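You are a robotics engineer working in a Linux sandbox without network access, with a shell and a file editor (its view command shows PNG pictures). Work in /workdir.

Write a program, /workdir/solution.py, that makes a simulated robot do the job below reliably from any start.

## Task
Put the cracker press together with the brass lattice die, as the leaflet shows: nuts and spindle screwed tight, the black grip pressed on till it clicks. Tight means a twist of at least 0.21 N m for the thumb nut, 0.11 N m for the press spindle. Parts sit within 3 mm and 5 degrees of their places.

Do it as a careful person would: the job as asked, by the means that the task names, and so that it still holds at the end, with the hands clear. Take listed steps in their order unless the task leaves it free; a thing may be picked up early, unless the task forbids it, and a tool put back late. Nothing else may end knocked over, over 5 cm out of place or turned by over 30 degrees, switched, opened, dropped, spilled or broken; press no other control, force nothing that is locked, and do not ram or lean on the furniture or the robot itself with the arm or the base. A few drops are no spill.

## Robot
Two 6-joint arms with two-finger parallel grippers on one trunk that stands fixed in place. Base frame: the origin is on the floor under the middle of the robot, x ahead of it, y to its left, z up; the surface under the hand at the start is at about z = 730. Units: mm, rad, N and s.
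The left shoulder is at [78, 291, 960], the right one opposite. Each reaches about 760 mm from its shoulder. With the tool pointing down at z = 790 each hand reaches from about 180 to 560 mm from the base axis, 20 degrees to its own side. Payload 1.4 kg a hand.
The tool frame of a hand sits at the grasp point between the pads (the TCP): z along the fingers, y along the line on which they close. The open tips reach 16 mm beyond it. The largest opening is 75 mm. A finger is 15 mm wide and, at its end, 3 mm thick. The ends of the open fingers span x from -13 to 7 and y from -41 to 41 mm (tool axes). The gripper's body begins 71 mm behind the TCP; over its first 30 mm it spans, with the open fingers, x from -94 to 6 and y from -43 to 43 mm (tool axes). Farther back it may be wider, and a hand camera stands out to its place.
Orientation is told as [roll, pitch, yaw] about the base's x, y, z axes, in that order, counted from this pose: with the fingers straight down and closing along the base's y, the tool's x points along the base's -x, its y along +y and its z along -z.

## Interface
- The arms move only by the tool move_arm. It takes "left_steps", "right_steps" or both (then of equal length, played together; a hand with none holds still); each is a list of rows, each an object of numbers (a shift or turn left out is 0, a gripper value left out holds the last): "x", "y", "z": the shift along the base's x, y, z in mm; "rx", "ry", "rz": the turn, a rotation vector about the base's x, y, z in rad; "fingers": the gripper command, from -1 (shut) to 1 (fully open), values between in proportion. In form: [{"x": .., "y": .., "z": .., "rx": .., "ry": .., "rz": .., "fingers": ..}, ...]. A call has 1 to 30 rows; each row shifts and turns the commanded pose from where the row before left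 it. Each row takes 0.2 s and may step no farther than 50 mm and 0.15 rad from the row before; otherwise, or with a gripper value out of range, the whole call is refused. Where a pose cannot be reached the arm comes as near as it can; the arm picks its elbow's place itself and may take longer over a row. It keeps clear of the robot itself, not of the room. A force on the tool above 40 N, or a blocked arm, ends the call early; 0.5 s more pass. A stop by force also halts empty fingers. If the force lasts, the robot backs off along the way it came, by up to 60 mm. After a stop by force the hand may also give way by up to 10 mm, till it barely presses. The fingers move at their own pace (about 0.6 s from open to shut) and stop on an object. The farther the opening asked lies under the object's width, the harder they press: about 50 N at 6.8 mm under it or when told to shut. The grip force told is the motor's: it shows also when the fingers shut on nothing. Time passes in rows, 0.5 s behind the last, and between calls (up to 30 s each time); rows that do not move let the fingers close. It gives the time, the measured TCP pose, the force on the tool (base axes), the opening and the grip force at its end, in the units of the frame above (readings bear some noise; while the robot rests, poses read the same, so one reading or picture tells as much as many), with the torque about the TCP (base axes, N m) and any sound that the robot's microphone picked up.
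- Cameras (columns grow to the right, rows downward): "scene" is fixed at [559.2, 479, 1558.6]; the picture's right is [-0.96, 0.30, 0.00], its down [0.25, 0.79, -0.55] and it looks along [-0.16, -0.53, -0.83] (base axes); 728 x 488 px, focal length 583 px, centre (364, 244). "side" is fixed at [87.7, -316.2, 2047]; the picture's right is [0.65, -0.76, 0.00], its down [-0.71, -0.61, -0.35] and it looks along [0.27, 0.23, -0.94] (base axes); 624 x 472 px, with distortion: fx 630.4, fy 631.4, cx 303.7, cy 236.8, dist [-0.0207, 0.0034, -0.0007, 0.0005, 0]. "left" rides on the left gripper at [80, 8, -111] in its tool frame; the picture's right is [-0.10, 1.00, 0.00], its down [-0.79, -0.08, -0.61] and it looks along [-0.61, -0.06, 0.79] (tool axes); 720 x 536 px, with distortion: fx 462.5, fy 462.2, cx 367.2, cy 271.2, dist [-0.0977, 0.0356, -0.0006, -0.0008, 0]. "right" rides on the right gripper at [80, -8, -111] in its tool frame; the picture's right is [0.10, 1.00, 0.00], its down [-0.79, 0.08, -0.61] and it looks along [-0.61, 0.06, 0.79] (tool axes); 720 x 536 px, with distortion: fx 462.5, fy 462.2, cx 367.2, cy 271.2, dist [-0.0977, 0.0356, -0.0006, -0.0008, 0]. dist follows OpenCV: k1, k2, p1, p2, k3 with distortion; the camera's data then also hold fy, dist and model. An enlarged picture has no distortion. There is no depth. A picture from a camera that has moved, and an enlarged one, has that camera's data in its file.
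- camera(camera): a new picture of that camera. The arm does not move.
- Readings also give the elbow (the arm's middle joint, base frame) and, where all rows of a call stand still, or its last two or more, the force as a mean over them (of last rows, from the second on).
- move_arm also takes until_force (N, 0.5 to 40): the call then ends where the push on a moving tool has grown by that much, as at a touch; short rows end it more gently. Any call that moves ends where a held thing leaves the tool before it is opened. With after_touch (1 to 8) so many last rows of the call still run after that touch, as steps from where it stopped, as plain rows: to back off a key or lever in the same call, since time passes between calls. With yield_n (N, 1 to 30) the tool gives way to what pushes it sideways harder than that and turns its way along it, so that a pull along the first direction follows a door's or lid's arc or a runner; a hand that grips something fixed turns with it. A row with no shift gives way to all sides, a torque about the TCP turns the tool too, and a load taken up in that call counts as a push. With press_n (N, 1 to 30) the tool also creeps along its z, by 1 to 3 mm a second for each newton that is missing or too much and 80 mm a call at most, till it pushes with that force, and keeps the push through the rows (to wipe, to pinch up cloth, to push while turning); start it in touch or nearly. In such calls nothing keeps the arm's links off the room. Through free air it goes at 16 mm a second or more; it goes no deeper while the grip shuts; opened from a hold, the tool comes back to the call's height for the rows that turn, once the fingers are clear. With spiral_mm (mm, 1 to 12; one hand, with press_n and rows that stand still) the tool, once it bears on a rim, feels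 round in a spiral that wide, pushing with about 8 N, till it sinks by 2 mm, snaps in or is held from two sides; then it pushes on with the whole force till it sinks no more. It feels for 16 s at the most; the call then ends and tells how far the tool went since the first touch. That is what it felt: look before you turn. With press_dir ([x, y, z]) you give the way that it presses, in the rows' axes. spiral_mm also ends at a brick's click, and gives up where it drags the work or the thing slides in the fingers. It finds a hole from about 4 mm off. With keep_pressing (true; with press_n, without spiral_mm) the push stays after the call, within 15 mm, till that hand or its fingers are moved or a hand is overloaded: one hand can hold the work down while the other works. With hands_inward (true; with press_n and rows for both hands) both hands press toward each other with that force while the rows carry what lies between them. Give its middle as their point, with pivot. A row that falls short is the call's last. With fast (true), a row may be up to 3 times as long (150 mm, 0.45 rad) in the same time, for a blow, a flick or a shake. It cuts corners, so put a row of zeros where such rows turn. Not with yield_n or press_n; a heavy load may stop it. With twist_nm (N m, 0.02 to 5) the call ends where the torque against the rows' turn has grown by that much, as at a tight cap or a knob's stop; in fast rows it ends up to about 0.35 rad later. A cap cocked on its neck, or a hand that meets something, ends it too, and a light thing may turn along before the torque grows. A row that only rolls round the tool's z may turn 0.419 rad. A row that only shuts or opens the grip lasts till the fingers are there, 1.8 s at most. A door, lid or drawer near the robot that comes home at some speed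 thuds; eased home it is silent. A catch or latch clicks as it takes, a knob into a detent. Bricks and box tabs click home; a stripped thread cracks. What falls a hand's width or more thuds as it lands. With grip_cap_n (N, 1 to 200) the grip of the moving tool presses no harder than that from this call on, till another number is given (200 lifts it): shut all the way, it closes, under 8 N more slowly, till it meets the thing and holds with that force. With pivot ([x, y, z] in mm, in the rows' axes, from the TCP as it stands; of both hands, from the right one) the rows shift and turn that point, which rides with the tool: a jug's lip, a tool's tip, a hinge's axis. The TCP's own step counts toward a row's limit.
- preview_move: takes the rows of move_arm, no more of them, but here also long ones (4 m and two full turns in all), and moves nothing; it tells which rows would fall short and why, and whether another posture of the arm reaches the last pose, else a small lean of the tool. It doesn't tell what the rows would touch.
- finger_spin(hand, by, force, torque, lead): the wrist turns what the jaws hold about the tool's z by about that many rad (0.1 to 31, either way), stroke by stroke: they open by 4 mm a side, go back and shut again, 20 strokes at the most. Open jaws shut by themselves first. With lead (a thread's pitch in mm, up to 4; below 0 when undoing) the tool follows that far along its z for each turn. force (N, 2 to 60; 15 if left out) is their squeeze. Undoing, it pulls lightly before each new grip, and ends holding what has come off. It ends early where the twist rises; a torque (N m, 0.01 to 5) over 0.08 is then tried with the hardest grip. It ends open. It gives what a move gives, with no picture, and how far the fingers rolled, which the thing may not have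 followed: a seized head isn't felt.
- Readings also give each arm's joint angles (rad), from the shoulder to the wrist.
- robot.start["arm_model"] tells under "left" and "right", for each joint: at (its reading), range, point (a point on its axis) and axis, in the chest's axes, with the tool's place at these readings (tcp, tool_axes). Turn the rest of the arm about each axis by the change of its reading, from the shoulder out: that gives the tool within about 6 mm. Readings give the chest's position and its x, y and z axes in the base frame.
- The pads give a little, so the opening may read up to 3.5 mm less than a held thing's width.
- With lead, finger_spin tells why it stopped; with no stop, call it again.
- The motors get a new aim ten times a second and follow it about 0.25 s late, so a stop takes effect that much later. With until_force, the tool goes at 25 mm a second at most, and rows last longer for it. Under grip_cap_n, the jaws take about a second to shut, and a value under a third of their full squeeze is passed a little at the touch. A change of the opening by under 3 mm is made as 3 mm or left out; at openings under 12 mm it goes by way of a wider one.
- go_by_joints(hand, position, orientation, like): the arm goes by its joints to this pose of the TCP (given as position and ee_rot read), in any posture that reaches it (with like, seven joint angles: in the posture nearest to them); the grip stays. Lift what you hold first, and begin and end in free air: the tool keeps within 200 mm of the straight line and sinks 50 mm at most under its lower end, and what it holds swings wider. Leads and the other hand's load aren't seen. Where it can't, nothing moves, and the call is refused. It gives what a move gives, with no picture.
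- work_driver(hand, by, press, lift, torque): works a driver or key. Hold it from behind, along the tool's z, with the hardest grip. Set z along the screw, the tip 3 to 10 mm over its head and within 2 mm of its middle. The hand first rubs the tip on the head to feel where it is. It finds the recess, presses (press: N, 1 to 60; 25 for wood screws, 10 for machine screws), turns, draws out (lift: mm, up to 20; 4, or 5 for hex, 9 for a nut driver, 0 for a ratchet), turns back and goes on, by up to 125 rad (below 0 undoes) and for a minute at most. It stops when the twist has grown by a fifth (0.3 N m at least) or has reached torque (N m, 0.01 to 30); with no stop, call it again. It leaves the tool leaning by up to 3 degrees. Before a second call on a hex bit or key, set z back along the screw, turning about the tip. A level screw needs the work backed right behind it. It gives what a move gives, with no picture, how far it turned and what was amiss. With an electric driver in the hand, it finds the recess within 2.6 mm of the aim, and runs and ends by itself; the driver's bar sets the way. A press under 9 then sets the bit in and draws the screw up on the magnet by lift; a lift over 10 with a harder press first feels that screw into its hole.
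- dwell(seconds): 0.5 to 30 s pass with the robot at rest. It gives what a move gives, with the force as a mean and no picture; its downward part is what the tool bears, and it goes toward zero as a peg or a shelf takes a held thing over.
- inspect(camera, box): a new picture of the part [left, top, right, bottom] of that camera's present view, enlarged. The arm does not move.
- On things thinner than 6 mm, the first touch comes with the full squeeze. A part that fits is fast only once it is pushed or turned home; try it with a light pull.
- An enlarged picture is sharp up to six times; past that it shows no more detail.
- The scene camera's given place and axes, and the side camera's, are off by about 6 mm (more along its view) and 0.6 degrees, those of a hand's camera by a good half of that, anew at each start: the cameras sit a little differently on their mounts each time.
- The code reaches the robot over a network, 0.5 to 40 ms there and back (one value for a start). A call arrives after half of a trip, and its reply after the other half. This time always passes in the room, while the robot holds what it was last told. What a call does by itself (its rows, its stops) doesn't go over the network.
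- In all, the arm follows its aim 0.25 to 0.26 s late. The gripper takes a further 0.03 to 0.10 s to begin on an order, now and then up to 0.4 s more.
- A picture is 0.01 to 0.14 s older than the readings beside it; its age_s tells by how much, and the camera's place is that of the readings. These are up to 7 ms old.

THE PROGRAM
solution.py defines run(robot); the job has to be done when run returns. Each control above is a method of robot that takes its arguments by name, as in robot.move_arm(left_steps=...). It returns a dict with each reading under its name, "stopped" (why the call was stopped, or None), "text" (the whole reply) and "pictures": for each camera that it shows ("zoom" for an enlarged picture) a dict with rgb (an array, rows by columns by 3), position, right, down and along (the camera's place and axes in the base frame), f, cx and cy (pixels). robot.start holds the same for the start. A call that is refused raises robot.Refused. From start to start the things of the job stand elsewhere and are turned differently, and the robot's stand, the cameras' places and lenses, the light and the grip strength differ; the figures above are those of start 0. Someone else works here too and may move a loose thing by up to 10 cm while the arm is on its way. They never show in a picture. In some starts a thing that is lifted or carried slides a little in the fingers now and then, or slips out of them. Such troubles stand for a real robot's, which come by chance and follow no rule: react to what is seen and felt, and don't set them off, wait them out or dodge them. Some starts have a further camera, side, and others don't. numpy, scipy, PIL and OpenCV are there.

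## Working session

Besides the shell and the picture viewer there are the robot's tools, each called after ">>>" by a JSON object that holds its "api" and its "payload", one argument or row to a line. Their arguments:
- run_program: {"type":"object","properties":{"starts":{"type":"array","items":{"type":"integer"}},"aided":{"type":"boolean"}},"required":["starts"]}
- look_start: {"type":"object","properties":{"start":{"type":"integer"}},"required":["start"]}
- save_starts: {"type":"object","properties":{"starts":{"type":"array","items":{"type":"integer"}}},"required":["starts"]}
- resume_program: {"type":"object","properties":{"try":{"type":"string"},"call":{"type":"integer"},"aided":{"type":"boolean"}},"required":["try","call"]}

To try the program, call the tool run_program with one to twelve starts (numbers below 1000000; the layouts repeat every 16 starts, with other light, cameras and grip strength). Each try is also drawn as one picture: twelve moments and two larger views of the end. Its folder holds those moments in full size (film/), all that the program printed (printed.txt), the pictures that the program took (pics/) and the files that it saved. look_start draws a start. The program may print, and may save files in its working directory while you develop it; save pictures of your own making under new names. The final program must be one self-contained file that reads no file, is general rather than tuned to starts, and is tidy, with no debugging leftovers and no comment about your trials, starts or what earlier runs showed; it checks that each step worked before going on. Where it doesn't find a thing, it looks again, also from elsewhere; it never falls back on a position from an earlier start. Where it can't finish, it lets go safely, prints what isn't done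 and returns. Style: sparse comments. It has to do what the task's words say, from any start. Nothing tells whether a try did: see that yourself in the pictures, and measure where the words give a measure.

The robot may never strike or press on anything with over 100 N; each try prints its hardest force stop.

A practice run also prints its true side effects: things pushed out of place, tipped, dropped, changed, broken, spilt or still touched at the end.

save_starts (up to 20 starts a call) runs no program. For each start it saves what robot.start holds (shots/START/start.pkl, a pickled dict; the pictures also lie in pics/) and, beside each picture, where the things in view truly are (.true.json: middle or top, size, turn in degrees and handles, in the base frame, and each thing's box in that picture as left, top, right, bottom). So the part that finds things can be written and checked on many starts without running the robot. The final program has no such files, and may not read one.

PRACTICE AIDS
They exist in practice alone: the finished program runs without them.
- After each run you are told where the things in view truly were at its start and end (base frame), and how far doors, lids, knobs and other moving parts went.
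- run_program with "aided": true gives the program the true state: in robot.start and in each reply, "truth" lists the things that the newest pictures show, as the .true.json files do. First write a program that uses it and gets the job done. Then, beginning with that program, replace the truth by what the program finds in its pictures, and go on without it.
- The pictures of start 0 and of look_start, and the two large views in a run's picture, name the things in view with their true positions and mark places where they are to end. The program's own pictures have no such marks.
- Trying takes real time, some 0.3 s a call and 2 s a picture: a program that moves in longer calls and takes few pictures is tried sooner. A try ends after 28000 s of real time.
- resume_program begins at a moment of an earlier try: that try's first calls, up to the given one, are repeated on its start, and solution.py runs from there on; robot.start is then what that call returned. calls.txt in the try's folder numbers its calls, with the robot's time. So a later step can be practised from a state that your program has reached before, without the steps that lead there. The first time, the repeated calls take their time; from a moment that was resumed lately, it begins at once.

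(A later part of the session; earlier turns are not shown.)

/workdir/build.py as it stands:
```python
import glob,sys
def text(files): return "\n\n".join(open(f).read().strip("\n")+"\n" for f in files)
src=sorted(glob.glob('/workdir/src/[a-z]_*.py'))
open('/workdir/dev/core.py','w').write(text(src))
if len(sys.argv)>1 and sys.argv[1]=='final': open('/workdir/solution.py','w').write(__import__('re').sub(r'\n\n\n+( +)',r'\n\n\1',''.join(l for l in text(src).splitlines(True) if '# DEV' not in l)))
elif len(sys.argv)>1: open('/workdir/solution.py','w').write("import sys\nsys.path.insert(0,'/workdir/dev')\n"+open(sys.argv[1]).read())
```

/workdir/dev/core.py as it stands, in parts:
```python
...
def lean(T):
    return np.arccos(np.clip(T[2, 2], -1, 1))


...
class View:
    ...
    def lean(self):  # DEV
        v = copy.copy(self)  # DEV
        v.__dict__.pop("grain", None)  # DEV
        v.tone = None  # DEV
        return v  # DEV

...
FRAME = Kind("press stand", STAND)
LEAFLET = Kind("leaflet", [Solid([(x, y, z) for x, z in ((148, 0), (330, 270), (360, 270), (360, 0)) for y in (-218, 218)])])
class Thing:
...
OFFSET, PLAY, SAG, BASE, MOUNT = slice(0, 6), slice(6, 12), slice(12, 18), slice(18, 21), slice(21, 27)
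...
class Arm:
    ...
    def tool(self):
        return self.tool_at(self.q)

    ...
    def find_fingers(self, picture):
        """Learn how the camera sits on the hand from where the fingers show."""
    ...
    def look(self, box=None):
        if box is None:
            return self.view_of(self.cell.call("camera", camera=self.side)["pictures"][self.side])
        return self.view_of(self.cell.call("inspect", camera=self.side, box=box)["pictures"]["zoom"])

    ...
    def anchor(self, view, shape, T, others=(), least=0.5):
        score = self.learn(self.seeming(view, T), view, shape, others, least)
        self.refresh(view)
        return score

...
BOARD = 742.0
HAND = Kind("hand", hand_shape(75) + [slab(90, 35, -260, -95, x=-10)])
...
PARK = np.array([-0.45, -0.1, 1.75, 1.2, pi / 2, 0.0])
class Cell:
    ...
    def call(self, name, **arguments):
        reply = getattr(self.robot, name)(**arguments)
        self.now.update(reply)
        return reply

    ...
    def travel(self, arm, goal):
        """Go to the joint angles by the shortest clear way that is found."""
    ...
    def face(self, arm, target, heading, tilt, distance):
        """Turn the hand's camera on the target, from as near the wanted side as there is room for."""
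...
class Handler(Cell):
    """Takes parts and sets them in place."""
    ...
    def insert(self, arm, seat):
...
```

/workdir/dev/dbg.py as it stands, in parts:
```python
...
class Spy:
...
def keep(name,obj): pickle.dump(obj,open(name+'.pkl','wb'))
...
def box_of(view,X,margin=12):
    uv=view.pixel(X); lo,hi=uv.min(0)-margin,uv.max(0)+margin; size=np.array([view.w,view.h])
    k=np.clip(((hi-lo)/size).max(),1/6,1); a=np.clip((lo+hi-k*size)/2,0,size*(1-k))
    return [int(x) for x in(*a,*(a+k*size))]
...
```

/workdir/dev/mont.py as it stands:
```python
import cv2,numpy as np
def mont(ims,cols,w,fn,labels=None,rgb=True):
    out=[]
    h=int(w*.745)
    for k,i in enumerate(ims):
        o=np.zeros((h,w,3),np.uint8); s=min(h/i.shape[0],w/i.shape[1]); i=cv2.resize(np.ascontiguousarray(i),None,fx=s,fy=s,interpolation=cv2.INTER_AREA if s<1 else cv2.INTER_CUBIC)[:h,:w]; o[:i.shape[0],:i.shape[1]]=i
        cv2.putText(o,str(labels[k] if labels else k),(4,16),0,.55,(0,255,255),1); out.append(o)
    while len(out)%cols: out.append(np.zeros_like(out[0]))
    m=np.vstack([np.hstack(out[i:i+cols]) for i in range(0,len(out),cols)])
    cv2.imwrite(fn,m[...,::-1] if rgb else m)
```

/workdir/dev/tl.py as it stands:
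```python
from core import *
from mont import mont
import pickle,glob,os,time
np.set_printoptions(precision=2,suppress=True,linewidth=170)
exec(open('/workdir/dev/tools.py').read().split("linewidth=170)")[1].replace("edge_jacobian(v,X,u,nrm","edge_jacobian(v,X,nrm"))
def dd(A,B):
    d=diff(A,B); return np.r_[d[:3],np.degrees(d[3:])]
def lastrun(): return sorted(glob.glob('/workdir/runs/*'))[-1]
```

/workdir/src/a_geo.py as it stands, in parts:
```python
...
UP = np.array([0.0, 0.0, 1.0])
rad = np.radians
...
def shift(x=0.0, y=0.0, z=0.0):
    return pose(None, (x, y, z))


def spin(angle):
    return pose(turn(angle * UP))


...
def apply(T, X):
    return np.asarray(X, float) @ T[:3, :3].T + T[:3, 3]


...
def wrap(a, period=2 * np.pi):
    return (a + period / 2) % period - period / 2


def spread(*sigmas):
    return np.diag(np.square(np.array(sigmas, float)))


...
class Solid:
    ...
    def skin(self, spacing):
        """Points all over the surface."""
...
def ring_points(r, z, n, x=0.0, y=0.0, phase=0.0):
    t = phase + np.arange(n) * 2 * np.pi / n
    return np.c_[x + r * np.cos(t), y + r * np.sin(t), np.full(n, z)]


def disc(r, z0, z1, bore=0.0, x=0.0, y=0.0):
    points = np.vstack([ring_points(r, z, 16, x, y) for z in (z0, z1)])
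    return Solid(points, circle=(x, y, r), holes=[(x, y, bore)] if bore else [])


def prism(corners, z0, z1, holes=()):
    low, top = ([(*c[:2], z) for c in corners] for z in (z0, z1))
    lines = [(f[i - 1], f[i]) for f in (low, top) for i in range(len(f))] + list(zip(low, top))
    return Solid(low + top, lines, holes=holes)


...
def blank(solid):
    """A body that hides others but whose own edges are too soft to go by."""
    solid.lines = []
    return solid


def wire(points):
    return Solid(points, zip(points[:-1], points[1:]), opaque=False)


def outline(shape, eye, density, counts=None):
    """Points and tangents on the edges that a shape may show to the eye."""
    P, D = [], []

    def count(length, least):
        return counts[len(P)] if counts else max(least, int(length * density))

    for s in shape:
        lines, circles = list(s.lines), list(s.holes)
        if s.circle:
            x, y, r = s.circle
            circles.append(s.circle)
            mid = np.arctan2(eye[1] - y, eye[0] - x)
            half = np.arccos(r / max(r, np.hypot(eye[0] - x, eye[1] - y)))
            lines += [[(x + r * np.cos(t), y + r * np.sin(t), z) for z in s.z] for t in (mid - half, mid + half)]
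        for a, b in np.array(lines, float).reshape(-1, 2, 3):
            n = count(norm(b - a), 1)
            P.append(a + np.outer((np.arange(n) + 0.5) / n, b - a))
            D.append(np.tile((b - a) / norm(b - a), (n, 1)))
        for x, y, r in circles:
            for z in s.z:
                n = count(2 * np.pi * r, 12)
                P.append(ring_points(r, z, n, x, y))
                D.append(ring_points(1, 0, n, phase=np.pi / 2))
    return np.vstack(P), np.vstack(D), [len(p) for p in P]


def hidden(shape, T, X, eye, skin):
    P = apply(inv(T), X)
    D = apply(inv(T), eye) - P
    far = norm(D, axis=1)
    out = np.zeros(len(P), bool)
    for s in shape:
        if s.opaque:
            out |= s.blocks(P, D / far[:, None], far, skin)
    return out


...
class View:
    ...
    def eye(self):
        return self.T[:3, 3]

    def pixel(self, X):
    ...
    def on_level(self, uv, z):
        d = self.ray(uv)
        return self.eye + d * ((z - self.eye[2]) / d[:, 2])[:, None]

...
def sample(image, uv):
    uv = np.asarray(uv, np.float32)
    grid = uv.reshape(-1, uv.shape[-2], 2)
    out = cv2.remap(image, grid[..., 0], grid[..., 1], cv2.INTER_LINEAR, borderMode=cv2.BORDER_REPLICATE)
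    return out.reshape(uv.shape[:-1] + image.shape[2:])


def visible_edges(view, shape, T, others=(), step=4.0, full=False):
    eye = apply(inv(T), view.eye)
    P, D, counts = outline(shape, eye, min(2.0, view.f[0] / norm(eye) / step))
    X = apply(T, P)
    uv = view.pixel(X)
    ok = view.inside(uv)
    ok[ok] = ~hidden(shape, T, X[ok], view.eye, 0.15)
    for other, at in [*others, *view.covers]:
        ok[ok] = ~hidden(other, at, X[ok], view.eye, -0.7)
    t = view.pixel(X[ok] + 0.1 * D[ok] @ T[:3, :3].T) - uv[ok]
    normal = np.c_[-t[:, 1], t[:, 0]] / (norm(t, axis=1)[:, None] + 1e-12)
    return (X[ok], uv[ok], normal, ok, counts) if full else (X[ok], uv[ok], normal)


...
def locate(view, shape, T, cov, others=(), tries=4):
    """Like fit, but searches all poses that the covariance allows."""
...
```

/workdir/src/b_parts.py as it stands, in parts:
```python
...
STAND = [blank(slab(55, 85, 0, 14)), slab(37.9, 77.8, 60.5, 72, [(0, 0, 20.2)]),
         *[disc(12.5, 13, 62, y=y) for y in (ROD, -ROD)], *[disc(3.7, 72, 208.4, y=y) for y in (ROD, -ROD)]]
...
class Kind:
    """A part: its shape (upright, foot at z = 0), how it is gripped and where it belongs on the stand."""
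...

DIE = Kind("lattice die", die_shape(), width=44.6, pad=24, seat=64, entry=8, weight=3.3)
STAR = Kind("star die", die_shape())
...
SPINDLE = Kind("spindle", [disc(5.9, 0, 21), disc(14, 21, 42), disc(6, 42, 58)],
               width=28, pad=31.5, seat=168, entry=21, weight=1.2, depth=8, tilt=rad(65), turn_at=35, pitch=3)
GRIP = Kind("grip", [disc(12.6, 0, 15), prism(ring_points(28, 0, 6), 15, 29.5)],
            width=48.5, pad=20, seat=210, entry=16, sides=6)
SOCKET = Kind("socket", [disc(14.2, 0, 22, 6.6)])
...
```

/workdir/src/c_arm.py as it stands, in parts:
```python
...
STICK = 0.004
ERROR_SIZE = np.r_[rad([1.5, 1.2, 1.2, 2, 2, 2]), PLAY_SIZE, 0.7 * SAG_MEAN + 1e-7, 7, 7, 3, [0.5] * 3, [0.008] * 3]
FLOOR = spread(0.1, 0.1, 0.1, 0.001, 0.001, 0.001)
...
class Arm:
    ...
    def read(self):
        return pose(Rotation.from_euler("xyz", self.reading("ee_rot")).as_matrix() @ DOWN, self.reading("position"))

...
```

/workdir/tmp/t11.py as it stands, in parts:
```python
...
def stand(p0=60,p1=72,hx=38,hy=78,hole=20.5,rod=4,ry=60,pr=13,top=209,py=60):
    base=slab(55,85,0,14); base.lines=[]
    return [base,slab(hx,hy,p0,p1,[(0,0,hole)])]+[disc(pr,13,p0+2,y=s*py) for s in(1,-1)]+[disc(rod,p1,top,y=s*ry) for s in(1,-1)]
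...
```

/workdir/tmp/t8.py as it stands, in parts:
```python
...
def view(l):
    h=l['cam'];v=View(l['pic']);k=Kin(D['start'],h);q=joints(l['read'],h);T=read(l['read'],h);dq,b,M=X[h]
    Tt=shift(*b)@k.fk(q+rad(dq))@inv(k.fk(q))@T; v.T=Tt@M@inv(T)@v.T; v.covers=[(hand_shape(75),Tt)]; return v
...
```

```bash
cd /workdir; python3 - <<'E'
import json,glob,numpy as np,pickle
np.set_printoptions(precision=2,suppress=True,linewidth=170)
for s in range(16):
    st=pickle.load(open(f'shots/{s}/start.pkl','rb'))
    p=st['pictures']
    print(s,[ (k,np.round(p[k]['position']),np.round(p[k]['along'],2),round(p[k]['f']),p[k]['rgb'].shape[:2]) for k in ('scene','side') if k in p], st['chest position'], np.round(st['chest axes'][0],3))
E
ls runs/009*; ls runs/004* | head -30
```

```text
0 [('scene', array([ 559.,  479., 1559.]), array([-0.16, -0.53, -0.83]), 583, (488, 728)), ('side', array([  88., -316., 2047.]), array([ 0.27,  0.23, -0.94]), 630, (472, 624))] [0.1, 0.0, 960.1] [1. 0. 0.]
1 [('scene', array([ 437.,  712., 1574.]), array([-0.05, -0.66, -0.75]), 670, (488, 728)), ('side', array([  62., 1272., 1194.]), array([ 0.31, -0.92, -0.24]), 630, (472, 624))] [-0.0, -0.2, 959.9] [1. 0. 0.]
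2 [('scene', array([ 695.,  368., 1680.]), array([-0.31, -0.37, -0.88]), 475, (488, 728)), ('side', array([ 198., -363., 1797.]), array([ 0.22,  0.37, -0.9 ]), 550, (472, 624))] [-0.1, 0.0, 959.9] [1. 0. 0.]
3 [('scene', array([ 744., -415., 1652.]), array([-0.37,  0.42, -0.83]), 670, (488, 728)), ('side', array([  50., -423., 2078.]), array([ 0.25,  0.35, -0.9 ]), 630, (472, 624))] [-0.1, -0.1, 959.9] [1. 0. 0.]
4 [('scene', array([ 828.,  317., 1568.]), array([-0.43, -0.38, -0.82]), 542, (488, 728)), ('side', array([ 239., -184., 1764.]), array([ 0.25,  0.2 , -0.95]), 630, (472, 624))] [0.0, 0.0, 960.1] [1. 0. 0.]
5 [('scene', array([ 583., -631., 1563.]), array([-0.18,  0.6 , -0.78]), 639, (488, 728)), ('side', array([  61.,  -10., 1806.]), array([ 0.3 ,  0.1 , -0.95]), 583, (472, 624))] [0.2, 0.0, 960.0] [1. 0. 0.]
6 [('scene', array([ 186.,  541., 1686.]), array([ 0.3 , -0.52, -0.8 ]), 667, (488, 728)), ('side', array([  20.,   51., 2163.]), array([ 0.29, -0.08, -0.95]), 630, (472, 624))] [0.0, 0.0, 960.0] [1. 0. 0.]
7 [('scene', array([ 265., -740., 1408.]), array([ 0.22,  0.72, -0.66]), 522, (488, 728)), ('side', array([ 170., -108., 1800.]), array([ 0.25,  0.17, -0.95]), 532, (472, 624))] [-0.1, 0.0, 959.8] [1. 0. 0.]
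8 [('scene', array([ 860.,  589., 1446.]), array([-0.54, -0.52, -0.66]), 580, (488, 728)), ('side', array([ 191.,  350., 1748.]), array([ 0.22, -0.34, -0.92]), 595, (472, 624))] [-0.1, -0.0, 960.1] [1. 0. 0.]
9 [('scene', array([ 748.,  592., 1357.]), array([-0.38, -0.69, -0.62]), 539, (488, 728)), ('side', array([ 234., -325., 1720.]), array([ 0.23,  0.29, -0.93]), 496, (472, 624))] [0.0, -0.2, 959.9] [1. 0. 0.]
10 [('scene', array([ 638., -492., 1659.]), array([-0.22,  0.51, -0.83]), 618, (488, 728)), ('side', array([ 186.,  108., 1806.]), array([ 0.24, -0.09, -0.97]), 575, (472, 624))] [-0.1, 0.0, 960.1] [1. 0. 0.]
11 [('scene', array([ 430.,  711., 1534.]), array([-0.04, -0.69, -0.72]), 670, (488, 728)), ('side', array([ 205.,  109., 1839.]), array([ 0.08, -0.07, -0.99]), 457, (472, 624))] [0.0, -0.2, 960.2] [1. 0. 0.]
12 [('scene', array([ 148., -649., 1643.]), array([ 0.34,  0.49, -0.8 ]), 514, (488, 728)), ('side', array([ 690., -470., 2120.]), array([-0.21,  0.25, -0.94]), 630, (472, 624))] [-0.1, 0.1, 960.1] [1. 0. 0.]
13 [('scene', array([ 186., -795., 1391.]), array([ 0.26,  0.71, -0.65]), 670, (488, 728)), ('side', array([ 644., -310., 1718.]), array([-0.24,  0.24, -0.94]), 580, (472, 624))] [0.1, -0.1, 960.0] [1. 0. 0.]
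14 [('scene', array([ 653., 1021., 1682.]), array([-0.16, -0.76, -0.63]), 670, (488, 728)), ('side', array([  76., -181., 2126.]), array([ 0.24,  0.19, -0.95]), 630, (472, 624))] [-0.0, 0.2, 960.1] [1. 0. 0.]
15 [('scene', array([ 824., -606., 1448.]), array([-0.52,  0.54, -0.65]), 645, (488, 728)), ('side', array([  46., -439., 2059.]), array([ 0.25,  0.32, -0.91]), 630, (472, 624))] [-0.1, 0.0, 960.1] [1. 0. 0.]
calls.txt
film
film.png
log.pkl
log.txt
pics
printed.txt
solution.py
calls.txt
film
film.png
log.pkl
log.txt
pics
printed.txt
solution.py
```

```bash
cd /workdir; cat > dev/truth.py <<'E'
import json,glob
def truth(s):
    T={}; nuts={}
    for f in glob.glob(f'/workdir/shots/{s%16}/pics/*.true.json'):
        for t in json.load(open(f))['things']:
            if t['name']=='thumb nut': nuts[tuple(t['centre'])]=t
            else: T[t['name']]=t
    st=T['star die']['centre']
    return (st[0]+135,st[1]-240),[t for t in list(T.values())+list(nuts.values()) if t['name'] not in('press stand','plywood work board','leaflet')],T
E
python3 - <<'E'
import sys; sys.path.insert(0,'dev')
from truth import *
for s in range(16):
    (x0,y0),L,T=truth(s)
    print(s,(x0,y0),' '.join(f"{t['name'].split()[-1][:4]}:{t['centre'][0]-x0:.0f},{t['centre'][1]-y0:.0f}"+(f",z{t['centre'][2]:.0f}/t{t['tilt']}" if t['tilt'] and 'spin' not in t['name'] or t['centre'][2]<742 else '')+(f"/y{t['yaw']:.0f}" if 'yoke' in t['name'] else '') for t in L if t['name']!='star die'))
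E
```

```text
0 (485.0, -75.0) die:-15,226 ring:-108,122 barr:77,195 pist:-3,131 coll:75,284 yoke:-130,-10/y-90 spin:113,-131 grip:-81,-267 nut:97,-33 nut:-159,-249
1 (485.0, 25.0) die:-44,262 ring:-173,147 barr:80,150 pist:-20,150 coll:100,235 yoke:-117,18/y82 spin:-81,-250 grip:38,-302 nut:-149,-113 nut:-160,-317,z740/t27Traceback (most recent call last):
  File "<stdin>", line 5, in <module>
  File "<stdin>", line 5, in <genexpr>
KeyError: 'tilt'
```

```bash
cd /workdir; cat > tmp/t20.py <<'E'
import sys; sys.path.insert(0,'/workdir/dev')
from tl import *
ims=[]
for s in (1,7,12,14):
    st=pickle.load(open(f'shots/{s}/start.pkl','rb'))
    for k in ('scene','left','right'): ims.append(st['pictures'][k]['rgb'])
mont(ims,3,600,'tmp/a.png')
E
python3 tmp/t20.py
```

```text
(no output)
```

View /workdir/tmp/a.png

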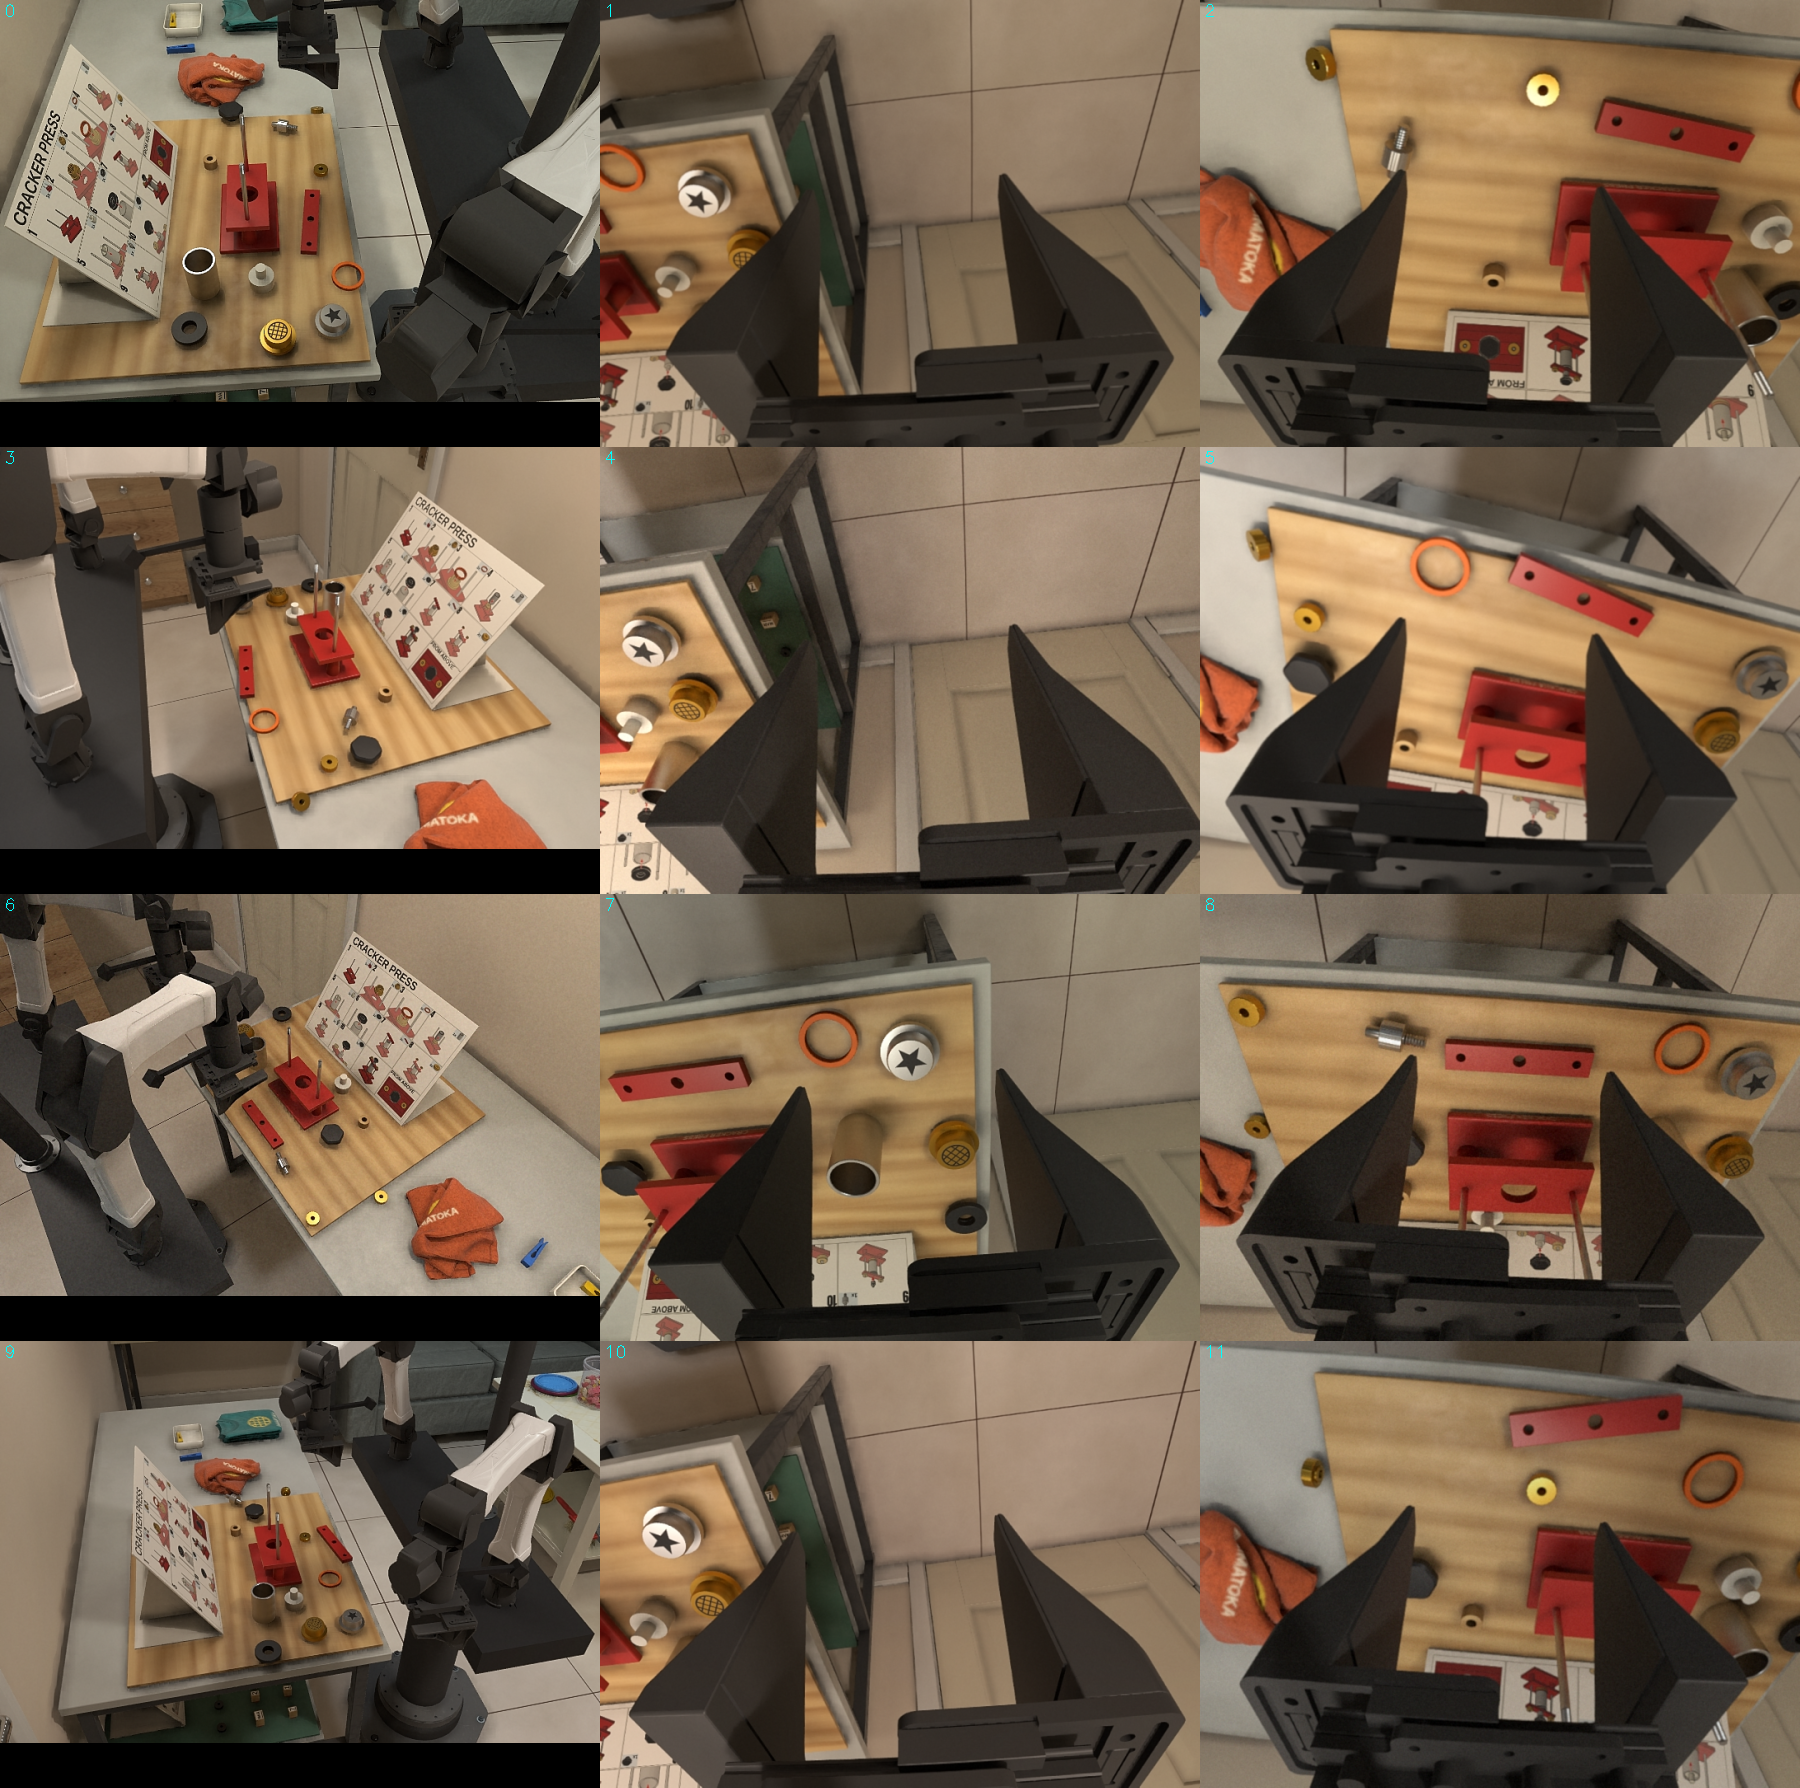

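```bash
cd /workdir; python3 - <<'E'
import sys; sys.path.insert(0,'dev')
from truth import *
for s in range(16):
    (x0,y0),L,T=truth(s)
    print(s,(x0,y0),' '.join(f"{t['name'].split()[-1][:4]}:{t['centre'][0]-x0:.0f},{t['centre'][1]-y0:.0f}"+(f",z{t['centre'][2]:.0f}/t{t.get('tilt')}" if t.get('tilt') and 'spin' not in t['name'] or t['centre'][2]<742 else '')+(f"/y{t['yaw']:.0f}" if 'yoke' in t['name'] else '') for t in L if t['name']!='star die' and 'yaw' in t), [t for t in L if 'yaw' not in t][:1])
E
cat runs/026_start2/printed.txt; tail -5 runs/026_start2/calls.txt
```

```text
0 (485.0, -75.0) die:-15,226 ring:-108,122 barr:77,195 pist:-3,131 coll:75,284 yoke:-130,-10/y-90 spin:113,-131 grip:-81,-267 nut:97,-33 nut:-159,-249 []
1 (485.0, 25.0) die:-44,262 ring:-173,147 barr:80,150 pist:-20,150 coll:100,235 yoke:-117,18/y82 spin:-81,-250 grip:38,-302 nut:-149,-113 nut:-160,-317,z740/t27 []
2 (485.0, -25.0) die:-20,247 ring:-101,114 barr:94,203 pist:0,136 coll:97,292 yoke:-130,-10/y-90 spin:55,-253 grip:-44,-131 t-sh:-31,-759,z740/t0 nut:-118,-261 nut:120,-89 [{'name': 'orange t-shirt', 'centre': [560.0, -478.0, 752.0], 'corners': [[529.0, -372.0, 740.0], [444.0, -534.0, 735.0], [578.0, -589.0, 745.0], [655.0, -475.0, 747.0]], 'top_z': 795.0, 'own_corners': [[583.0, -529.0, 733.0], [554.0, -474.0, 732.0], [622.0, -446.0, 731.0], [445.0, -522.0, 731.0]], 'lies_open': 0.22, 'neck': [525.0, -433.0, 732.0]}]
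3 (485.0, 25.0) die:-11,286 ring:-174,122 barr:105,68 pist:-95,125 coll:55,149 yoke:-155,-17/y80 spin:-75,-159 grip:41,-161 t-sh:-31,-759,z740/t0 nut:-150,-188 nut:113,-39 [{'name': 'orange t-shirt', 'centre': [560.0, -428.0, 752.0], 'corners': [[529.0, -322.0, 740.0], [444.0, -484.0, 735.0], [578.0, -539.0, 745.0], [655.0, -425.0, 747.0]], 'top_z': 795.0, 'own_corners': [[583.0, -479.0, 733.0], [554.0, -424.0, 732.0], [622.0, -396.0, 731.0], [445.0, -472.0, 731.0]], 'lies_open': 0.22, 'neck': [525.0, -383.0, 732.0], 'box': [-7, 317, 19, 397]}]
4 (485.0, -75.0) die:108,40 ring:-142,156 barr:61,129 pist:-27,285 coll:67,290 yoke:-146,37/y55 spin:86,-73 grip:56,-265 nut:-74,-189 nut:-63,-137 []
5 (485.0, -25.0) die:-175,108 ring:-8,-145 barr:100,96 pist:-20,150 coll:82,177 yoke:-143,-31/y79 spin:-76,-118 grip:-26,-291 t-sh:-31,-759,z740/t0 nut:-3,-213 nut:121,-248 [{'name': 'orange t-shirt', 'centre': [560.0, -478.0, 752.0], 'corners': [[529.0, -372.0, 740.0], [444.0, -534.0, 735.0], [578.0, -589.0, 745.0], [655.0, -475.0, 747.0]], 'top_z': 795.0, 'own_corners': [[583.0, -529.0, 733.0], [554.0, -474.0, 732.0], [622.0, -446.0, 731.0], [445.0, -522.0, 731.0]], 'lies_open': 0.22, 'neck': [525.0, -433.0, 732.0]}]
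6 (485.0, 25.0) die:-6,246 ring:-134,-35 barr:18,143 pist:-114,141 coll:131,296 yoke:32,-235/y-8 spin:-76,-238 grip:104,-62 t-sh:-31,-759,z740/t0 nut:22,-300 nut:-188,-250 [{'name': 'orange t-shirt', 'centre': [560.0, -428.0, 752.0], 'corners': [[529.0, -322.0, 740.0], [444.0, -484.0, 735.0], [578.0, -539.0, 745.0], [655.0, -425.0, 747.0]], 'top_z': 795.0, 'own_corners': [[583.0, -479.0, 733.0], [554.0, -424.0, 732.0], [622.0, -396.0, 731.0], [445.0, -472.0, 731.0]], 'lies_open': 0.22, 'neck': [525.0, -383.0, 732.0]}]
7 (535.0, -75.0) die:-40,240 ring:-169,-137 barr:80,150 pist:-20,150 coll:66,275 yoke:-173,7/y79 spin:-12,-189 grip:-16,-267 nut:-84,-267 nut:-152,-315,z743/t42 []
8 (485.0, -25.0) die:-130,5 ring:-147,133 barr:-22,290 pist:-16,175 coll:102,256 yoke:88,-3/y87 spin:52,-237 grip:-21,-265 nut:46,-133 nut:94,-183 []
9 (485.0, -75.0) die:5,244 ring:-153,120 barr:104,147 pist:-21,172 coll:102,268 yoke:-136,-25/y-40 spin:-7,-286 grip:-45,-222 nut:120,-223 nut:-146,-274 []
10 (485.0, -75.0) die:-53,287 ring:-120,145 barr:80,150 pist:-12,184 coll:147,292 yoke:-130,-10/y-90 spin:-178,-72 grip:-21,-182 nut:-172,-223 nut:104,-73 []
11 (485.0, 25.0) die:-40,240 ring:-120,145 barr:80,150 pist:-12,137 coll:102,40 yoke:-166,23/y71 spin:21,-303 grip:-64,-129 t-sh:-31,-759,z740/t0 nut:-133,-88 nut:18,-235 [{'name': 'orange t-shirt', 'centre': [560.0, -428.0, 752.0], 'corners': [[529.0, -322.0, 740.0], [444.0, -484.0, 735.0], [578.0, -539.0, 745.0], [655.0, -425.0, 747.0]], 'top_z': 795.0, 'own_corners': [[583.0, -479.0, 733.0], [554.0, -424.0, 732.0], [622.0, -396.0, 731.0], [445.0, -472.0, 731.0]], 'lies_open': 0.22, 'neck': [525.0, -383.0, 732.0]}]
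12 (535.0, -125.0) die:-13,277 ring:-153,161 barr:-34,170 pist:106,-31 coll:124,288 yoke:-130,-10/y-90 spin:-150,-133 grip:-11,-139 nut:-168,-278 nut:-10,-321,z737/t0 []
13 (485.0, -125.0) die:-32,162 ring:-120,145 barr:106,147 pist:109,-56 coll:91,242 yoke:-130,-10/y-90 spin:44,-244 grip:-156,-245 nut:-67,-122 nut:-146,-178 []
14 (485.0, -25.0) die:-46,247 ring:-126,82 barr:54,167 pist:-20,150 coll:64,283 yoke:-171,-48/y-77 spin:67,-298 grip:18,-218 nut:-93,-321,z744/t90 nut:-100,-87 []
15 (485.0, -25.0) die:-40,240 ring:-96,147 barr:105,52 pist:-16,-153 coll:70,174 yoke:-146,9/y123 spin:-154,-115 grip:99,-215 nut:-173,-169 nut:17,-217 [{'name': 'orange t-shirt', 'centre': [560.0, -478.0, 752.0], 'corners': [[529.0, -372.0, 740.0], [444.0, -534.0, 735.0], [578.0, -589.0, 745.0], [655.0, -475.0, 747.0]], 'top_z': 795.0, 'own_corners': [[583.0, -529.0, 733.0], [554.0, -474.0, 732.0], [622.0, -446.0, 731.0], [445.0, -522.0, 731.0]], 'lies_open': 0.22, 'neck': [525.0, -433.0, 732.0], 'box': [-7, 339, 32, 425]}]
339 505.0 s camera
340 506.4 s move_arm
341 506.4 s camera
342 507.9 s move_arm
343 507.9 s camera
```

```bash
cd /workdir; cp -r src src_bak1; python3 - <<'E'
import re
p='src/a_geo.py'; s=open(p).read()
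old=s[s.index("def outline("):s.index("def hidden(")]
new='''def outline(shape, eye, density):
    """Points and tangents on the edges that a shape may show to the eye."""
    P, D, lines = [], [], []
    for s in shape:
        lines += s.lines
        if s.circle:
            x, y, r = s.circle
            mid, half = atan2(eye[1] - y, eye[0] - x), acos(r / max(r, hypot(eye[0] - x, eye[1] - y)))
            lines += [[(x + r * cos(t), y + r * sin(t), z) for z in s.z] for t in (mid - half, mid + half)]
        for (x, y, r), z in itertools.product([*s.holes, s.circle] if s.circle else s.holes, s.z):
            n = max(12, int(2 * pi * r * density))
            P.append(ring_points(r, z, n, x, y))
            D.append(ring_points(1, 0, n, phase=pi / 2))
    a, b = np.array(lines, float).transpose(1, 0, 2)
    length = norm(b - a, axis=1)
    n = np.maximum(1, (length * density).astype(int))
    i = np.repeat(np.arange(len(n)), n)
    t = (np.arange(len(i)) - (np.cumsum(n) - n)[i] + 0.5) / n[i]
    return np.vstack([*P, a[i] + t[:, None] * (b - a)[i]]), np.vstack([*D, (b - a)[i] / length[i, None]])


'''
s=s.replace(old,new)
s=s.replace("def visible_edges(view, shape, T, others=(), step=4.0, full=False):","def visible_edges(view, shape, T, others=(), step=4.0):")
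s=s.replace("P, D, counts = outline(","P, D = outline(")
s=s.replace("return (X[ok], uv[ok], normal, ok, counts) if full else (X[ok], uv[ok], normal)","return X[ok], uv[ok], normal")
open(p,'w').write(s)
p='src/b_parts.py'; s=open(p).read()
s=s.replace("depth=8, tilt=rad(65), turn_at=35, pitch=3)","depth=8, tilt=rad(65), drop=9.3, turn_at=35, pitch=1.75)")
s=s.replace('''GRIP = Kind("grip", [disc(12.6, 0, 15), prism(ring_points(28, 0, 6), 15, 29.5)],
            width=48.5, pad=20, seat=210, entry=16, sides=6)''','''GRIP = Kind("grip", [disc(12.7, 0, 16), blank(prism(ring_points(26.5, 0, 12), 16.7, 26.4)),
                     blank(prism(ring_points(23, 0, 12), 26, 29.4)), lobes(27.2, 16.7), lobes(27.2, 26.4), lobes(24.3, 29.5)],
            width=54, pad=21.5, seat=212, entry=14, weight=0.5)''')
s=s.replace('''DIE = Kind(''','''def lobes(r, z):
    return wire([(r * (1 + 0.04 * cos(6 * t)) * cos(t), r * (1 + 0.04 * cos(6 * t)) * sin(t), z) for t in np.linspace(0, 2 * pi, 37)])


DIE = Kind(''',1)
open(p,'w').write(s)
p='src/c_arm.py'; s=open(p).read()
s=s.replace("1e-7, 7, 7, 3,","1e-7, 11, 11, 3,")
open(p,'w').write(s)
E
cat > src/e_find.py <<'E'
# ---------------------------------------------------------------- finding things


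def seek_stand(view, doubt):
    """Where the stand seems to be, going by its red body and then by its edges: pose and score."""
    red = cv2.GaussianBlur(view.red().astype(np.float32), (0, 0), 2)
    red[[0, -1]] = red[:, [0, -1]] = 0
    body = np.vstack([s.skin(30) for s in STAND[:4]]) * (0.92, 0.95, 1)
    places = np.array([(x, y, BOARD) for x in range(300, 720, 12) for y in range(-330, 340, 12)])
    guesses = []
    for yaw in np.arange(-pi / 2, pi / 2, pi / 12):
        share = sample(red, view.pixel(places[:, None] + apply(spin(yaw), body))).mean(1)
        guesses.append((share.max(), shift(*places[share.argmax()]) @ spin(yaw)))
    guesses.sort(key=lambda g: -g[0])
    found = [locate(view, STAND, T, doubt + spread(8, 8, 0, 0, 0, 0.08))[:2] for _, T in guesses[:3]]
    return max(found, key=lambda f: f[1])


def stood(view, T):
    """The upright pose on the board that a pose seen with some error stands for."""
    x, y, _ = view.on_level(view.pixel(apply(T, 60 * UP)), BOARD + 60)[0]
    return shift(x, y, BOARD) @ spin(wrap(atan2(T[1, 0], T[0, 0]), pi))
E
python3 build.py; cat > tmp/t21.py <<'E'
import sys; sys.path.insert(0,'/workdir/dev')
from tl import *
from truth import truth
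for s in range(16):
    st=pickle.load(open(f'shots/{s}/start.pkl','rb')); (x0,y0),L,_=truth(s); o=[]
    for k in ('scene','side'):
        v=View(st['pictures'][k]); t=time.time(); T,sc=seek_stand(v,spread(3,3,8,.008,.008,.008)); S=stood(v,T)
        o+=[k,round(sc,2),dd(S,shift(x0,y0,742))[[0,1,5]],round(time.time()-t,1)]
    print(s,*o)
E
python3 tmp/t21.py
```

```text
0 scene 0.83 [ 8.64 -8.58  0.21] 0.3 side 0.37 [ 168.59 -128.92    0.48] 0.2
1 scene 0.86 [-0.93 -1.01 -0.22] 0.3 side 0.77 [-8.99 22.74 -0.21] 0.2
2 scene 0.73 [ 3.23 -3.88  0.02] 0.2 side 0.79 [-0.42 -1.85  0.12] 0.2
3 scene 0.79 [ 8.03  3.4  -1.02] 0.2 side 0.76 [-11.17  -5.18   0.06] 0.1
4 scene 0.75 [6.29 0.37 0.52] 0.2 side 0.39 [ 177.   -132.42    0.39] 0.3
5 scene 0.8 [10.21  2.04  0.18] 0.3 side 0.78 [-0.03 -0.47  0.27] 0.2
6 scene 0.86 [ -2.   -12.3   -0.46] 0.2 side 0.49 [-20.81   4.2  -19.15] 0.3
7 scene 0.74 [-4.23 10.92  0.63] 0.2 side 0.34 [-54.08  35.12 -71.73] 0.2
8 scene 0.84 [17.7   7.61  0.79] 0.2 side 0.27 [-5.85 -3.78 76.7 ] 0.3
9 scene 0.79 [ 0.32  1.66 -0.05] 0.2 side 0.31 [ 45.43  38.61 -87.82] 0.2
10 scene 0.72 [-7.2   7.45  0.06] 0.2 side 0.41 [ 161.27 -112.06   -0.28] 0.3
11 scene 0.81 [ 12.55 -10.61   0.33] 0.3 side 0.42 [-37.29  12.23 -33.31] 0.3
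12 scene 0.81 [-10.56  16.56   0.67] 0.2 side 0.76 [-1.34 -0.41  0.35] 0.2
13 scene 0.78 [10.64 10.62 -0.33] 0.3 side 0.66 [4.49 4.05 1.14] 0.3
14 scene 0.8 [  5.74 -13.58  -0.05] 0.2 side 0.29 [ 21.25  18.58 -75.77] 0.2
15 scene 0.84 [-3.92  1.67  0.41] 0.3 side 0.77 [-0.33  3.05  0.14] 0.2
```

```bash
cd /workdir; cat > tmp/e1.py <<'E'
from dbg import *
def run(robot):
    t0=time.time()
    spy=Spy(robot); c=Handler(spy)
    v=View(robot.start['pictures']['scene']); T,s=seek_stand(v,spread(3,3,8,.008,.008,.008)); c.stand=stood(v,T); P('stand',s,c.stand[:3,3])
    c.things=[Thing(FRAME,c.stand),Thing(LEAFLET,c.stand)]
    for a in c.arms: P('fingers',a.find_fingers(robot.start['pictures'][a.side]))
    for a in c.arms: c.travel(a,PARK)
    out=[]
    for cam in ('scene','side'):
        if cam not in robot.start['pictures']: continue
        v=View(c.call('camera',camera=cam)['pictures'][cam]); v.covers=[(HAND.shape,a.tool) for a in c.arms]; out.append((cam,v.lean(),0))
        if cam=='scene':
            for x,y in itertools.product((-110,70),(-170,170)):
                X=apply(c.stand,[(x+i*100,y+j*170,z) for i in(-1,1) for j in(-1,1) for z in (0,40)])
                z=View(c.call('inspect',camera=cam,box=box_of(v,X,0))['pictures']['zoom']); z.covers=v.covers; out.append(('zoom',z.lean(),0))
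    for a in c.arms:
        target=apply(c.stand,(0,0,90)); d=target-a.chain.base; h0=atan2(d[1],d[0]); views=[]
        for dh,tilt,dist in((0,20,330),(35,35,300),(-35,35,300),(0,50,260),(0,10,260)):
            try: c.face(a,target,h0+rad(dh),rad(tilt),dist)
            except Trouble as e: P('skip',dh,tilt,e); continue
            v=a.look(); T0=v.T; s=a.anchor(v,STAND,c.stand); P(a.side,round(s,2),dd(T0,v.T),a.tool[:3,3]); views.append(('cal',v,s))
        sg=1 if a.side=='left' else -1
        for x,y in((-130,90),(-110,250),(60,250),(100,90)):
            target=apply(c.stand,(x,sg*y,10)); d=target-a.chain.base; h0=atan2(d[1],d[0])
            try: c.face(a,target,h0,rad(5),310)
            except Trouble as e: P('skip',x,y,e); continue
            v=a.look(); T0=v.T; s=a.anchor(v,STAND,c.stand); P(a.side,'survey',round(s,2),dd(T0,v.T),a.tool[:3,3],np.degrees(acos(-a.tool[2,2]))); views.append(('sur',v,s))
        out+=[(a.side+n,v.lean(),s) for n,v,s in views]
        c.travel(a,PARK); P(np.degrees(a.x[OFFSET]),a.x[BASE])
    keep('views',(c.stand,out)); P('done',c.now['time_s'],time.time()-t0,t0%100000,os.getpid(),os.cpu_count())
E
python3 build.py tmp/e1.py
```

```text
(no output)
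```

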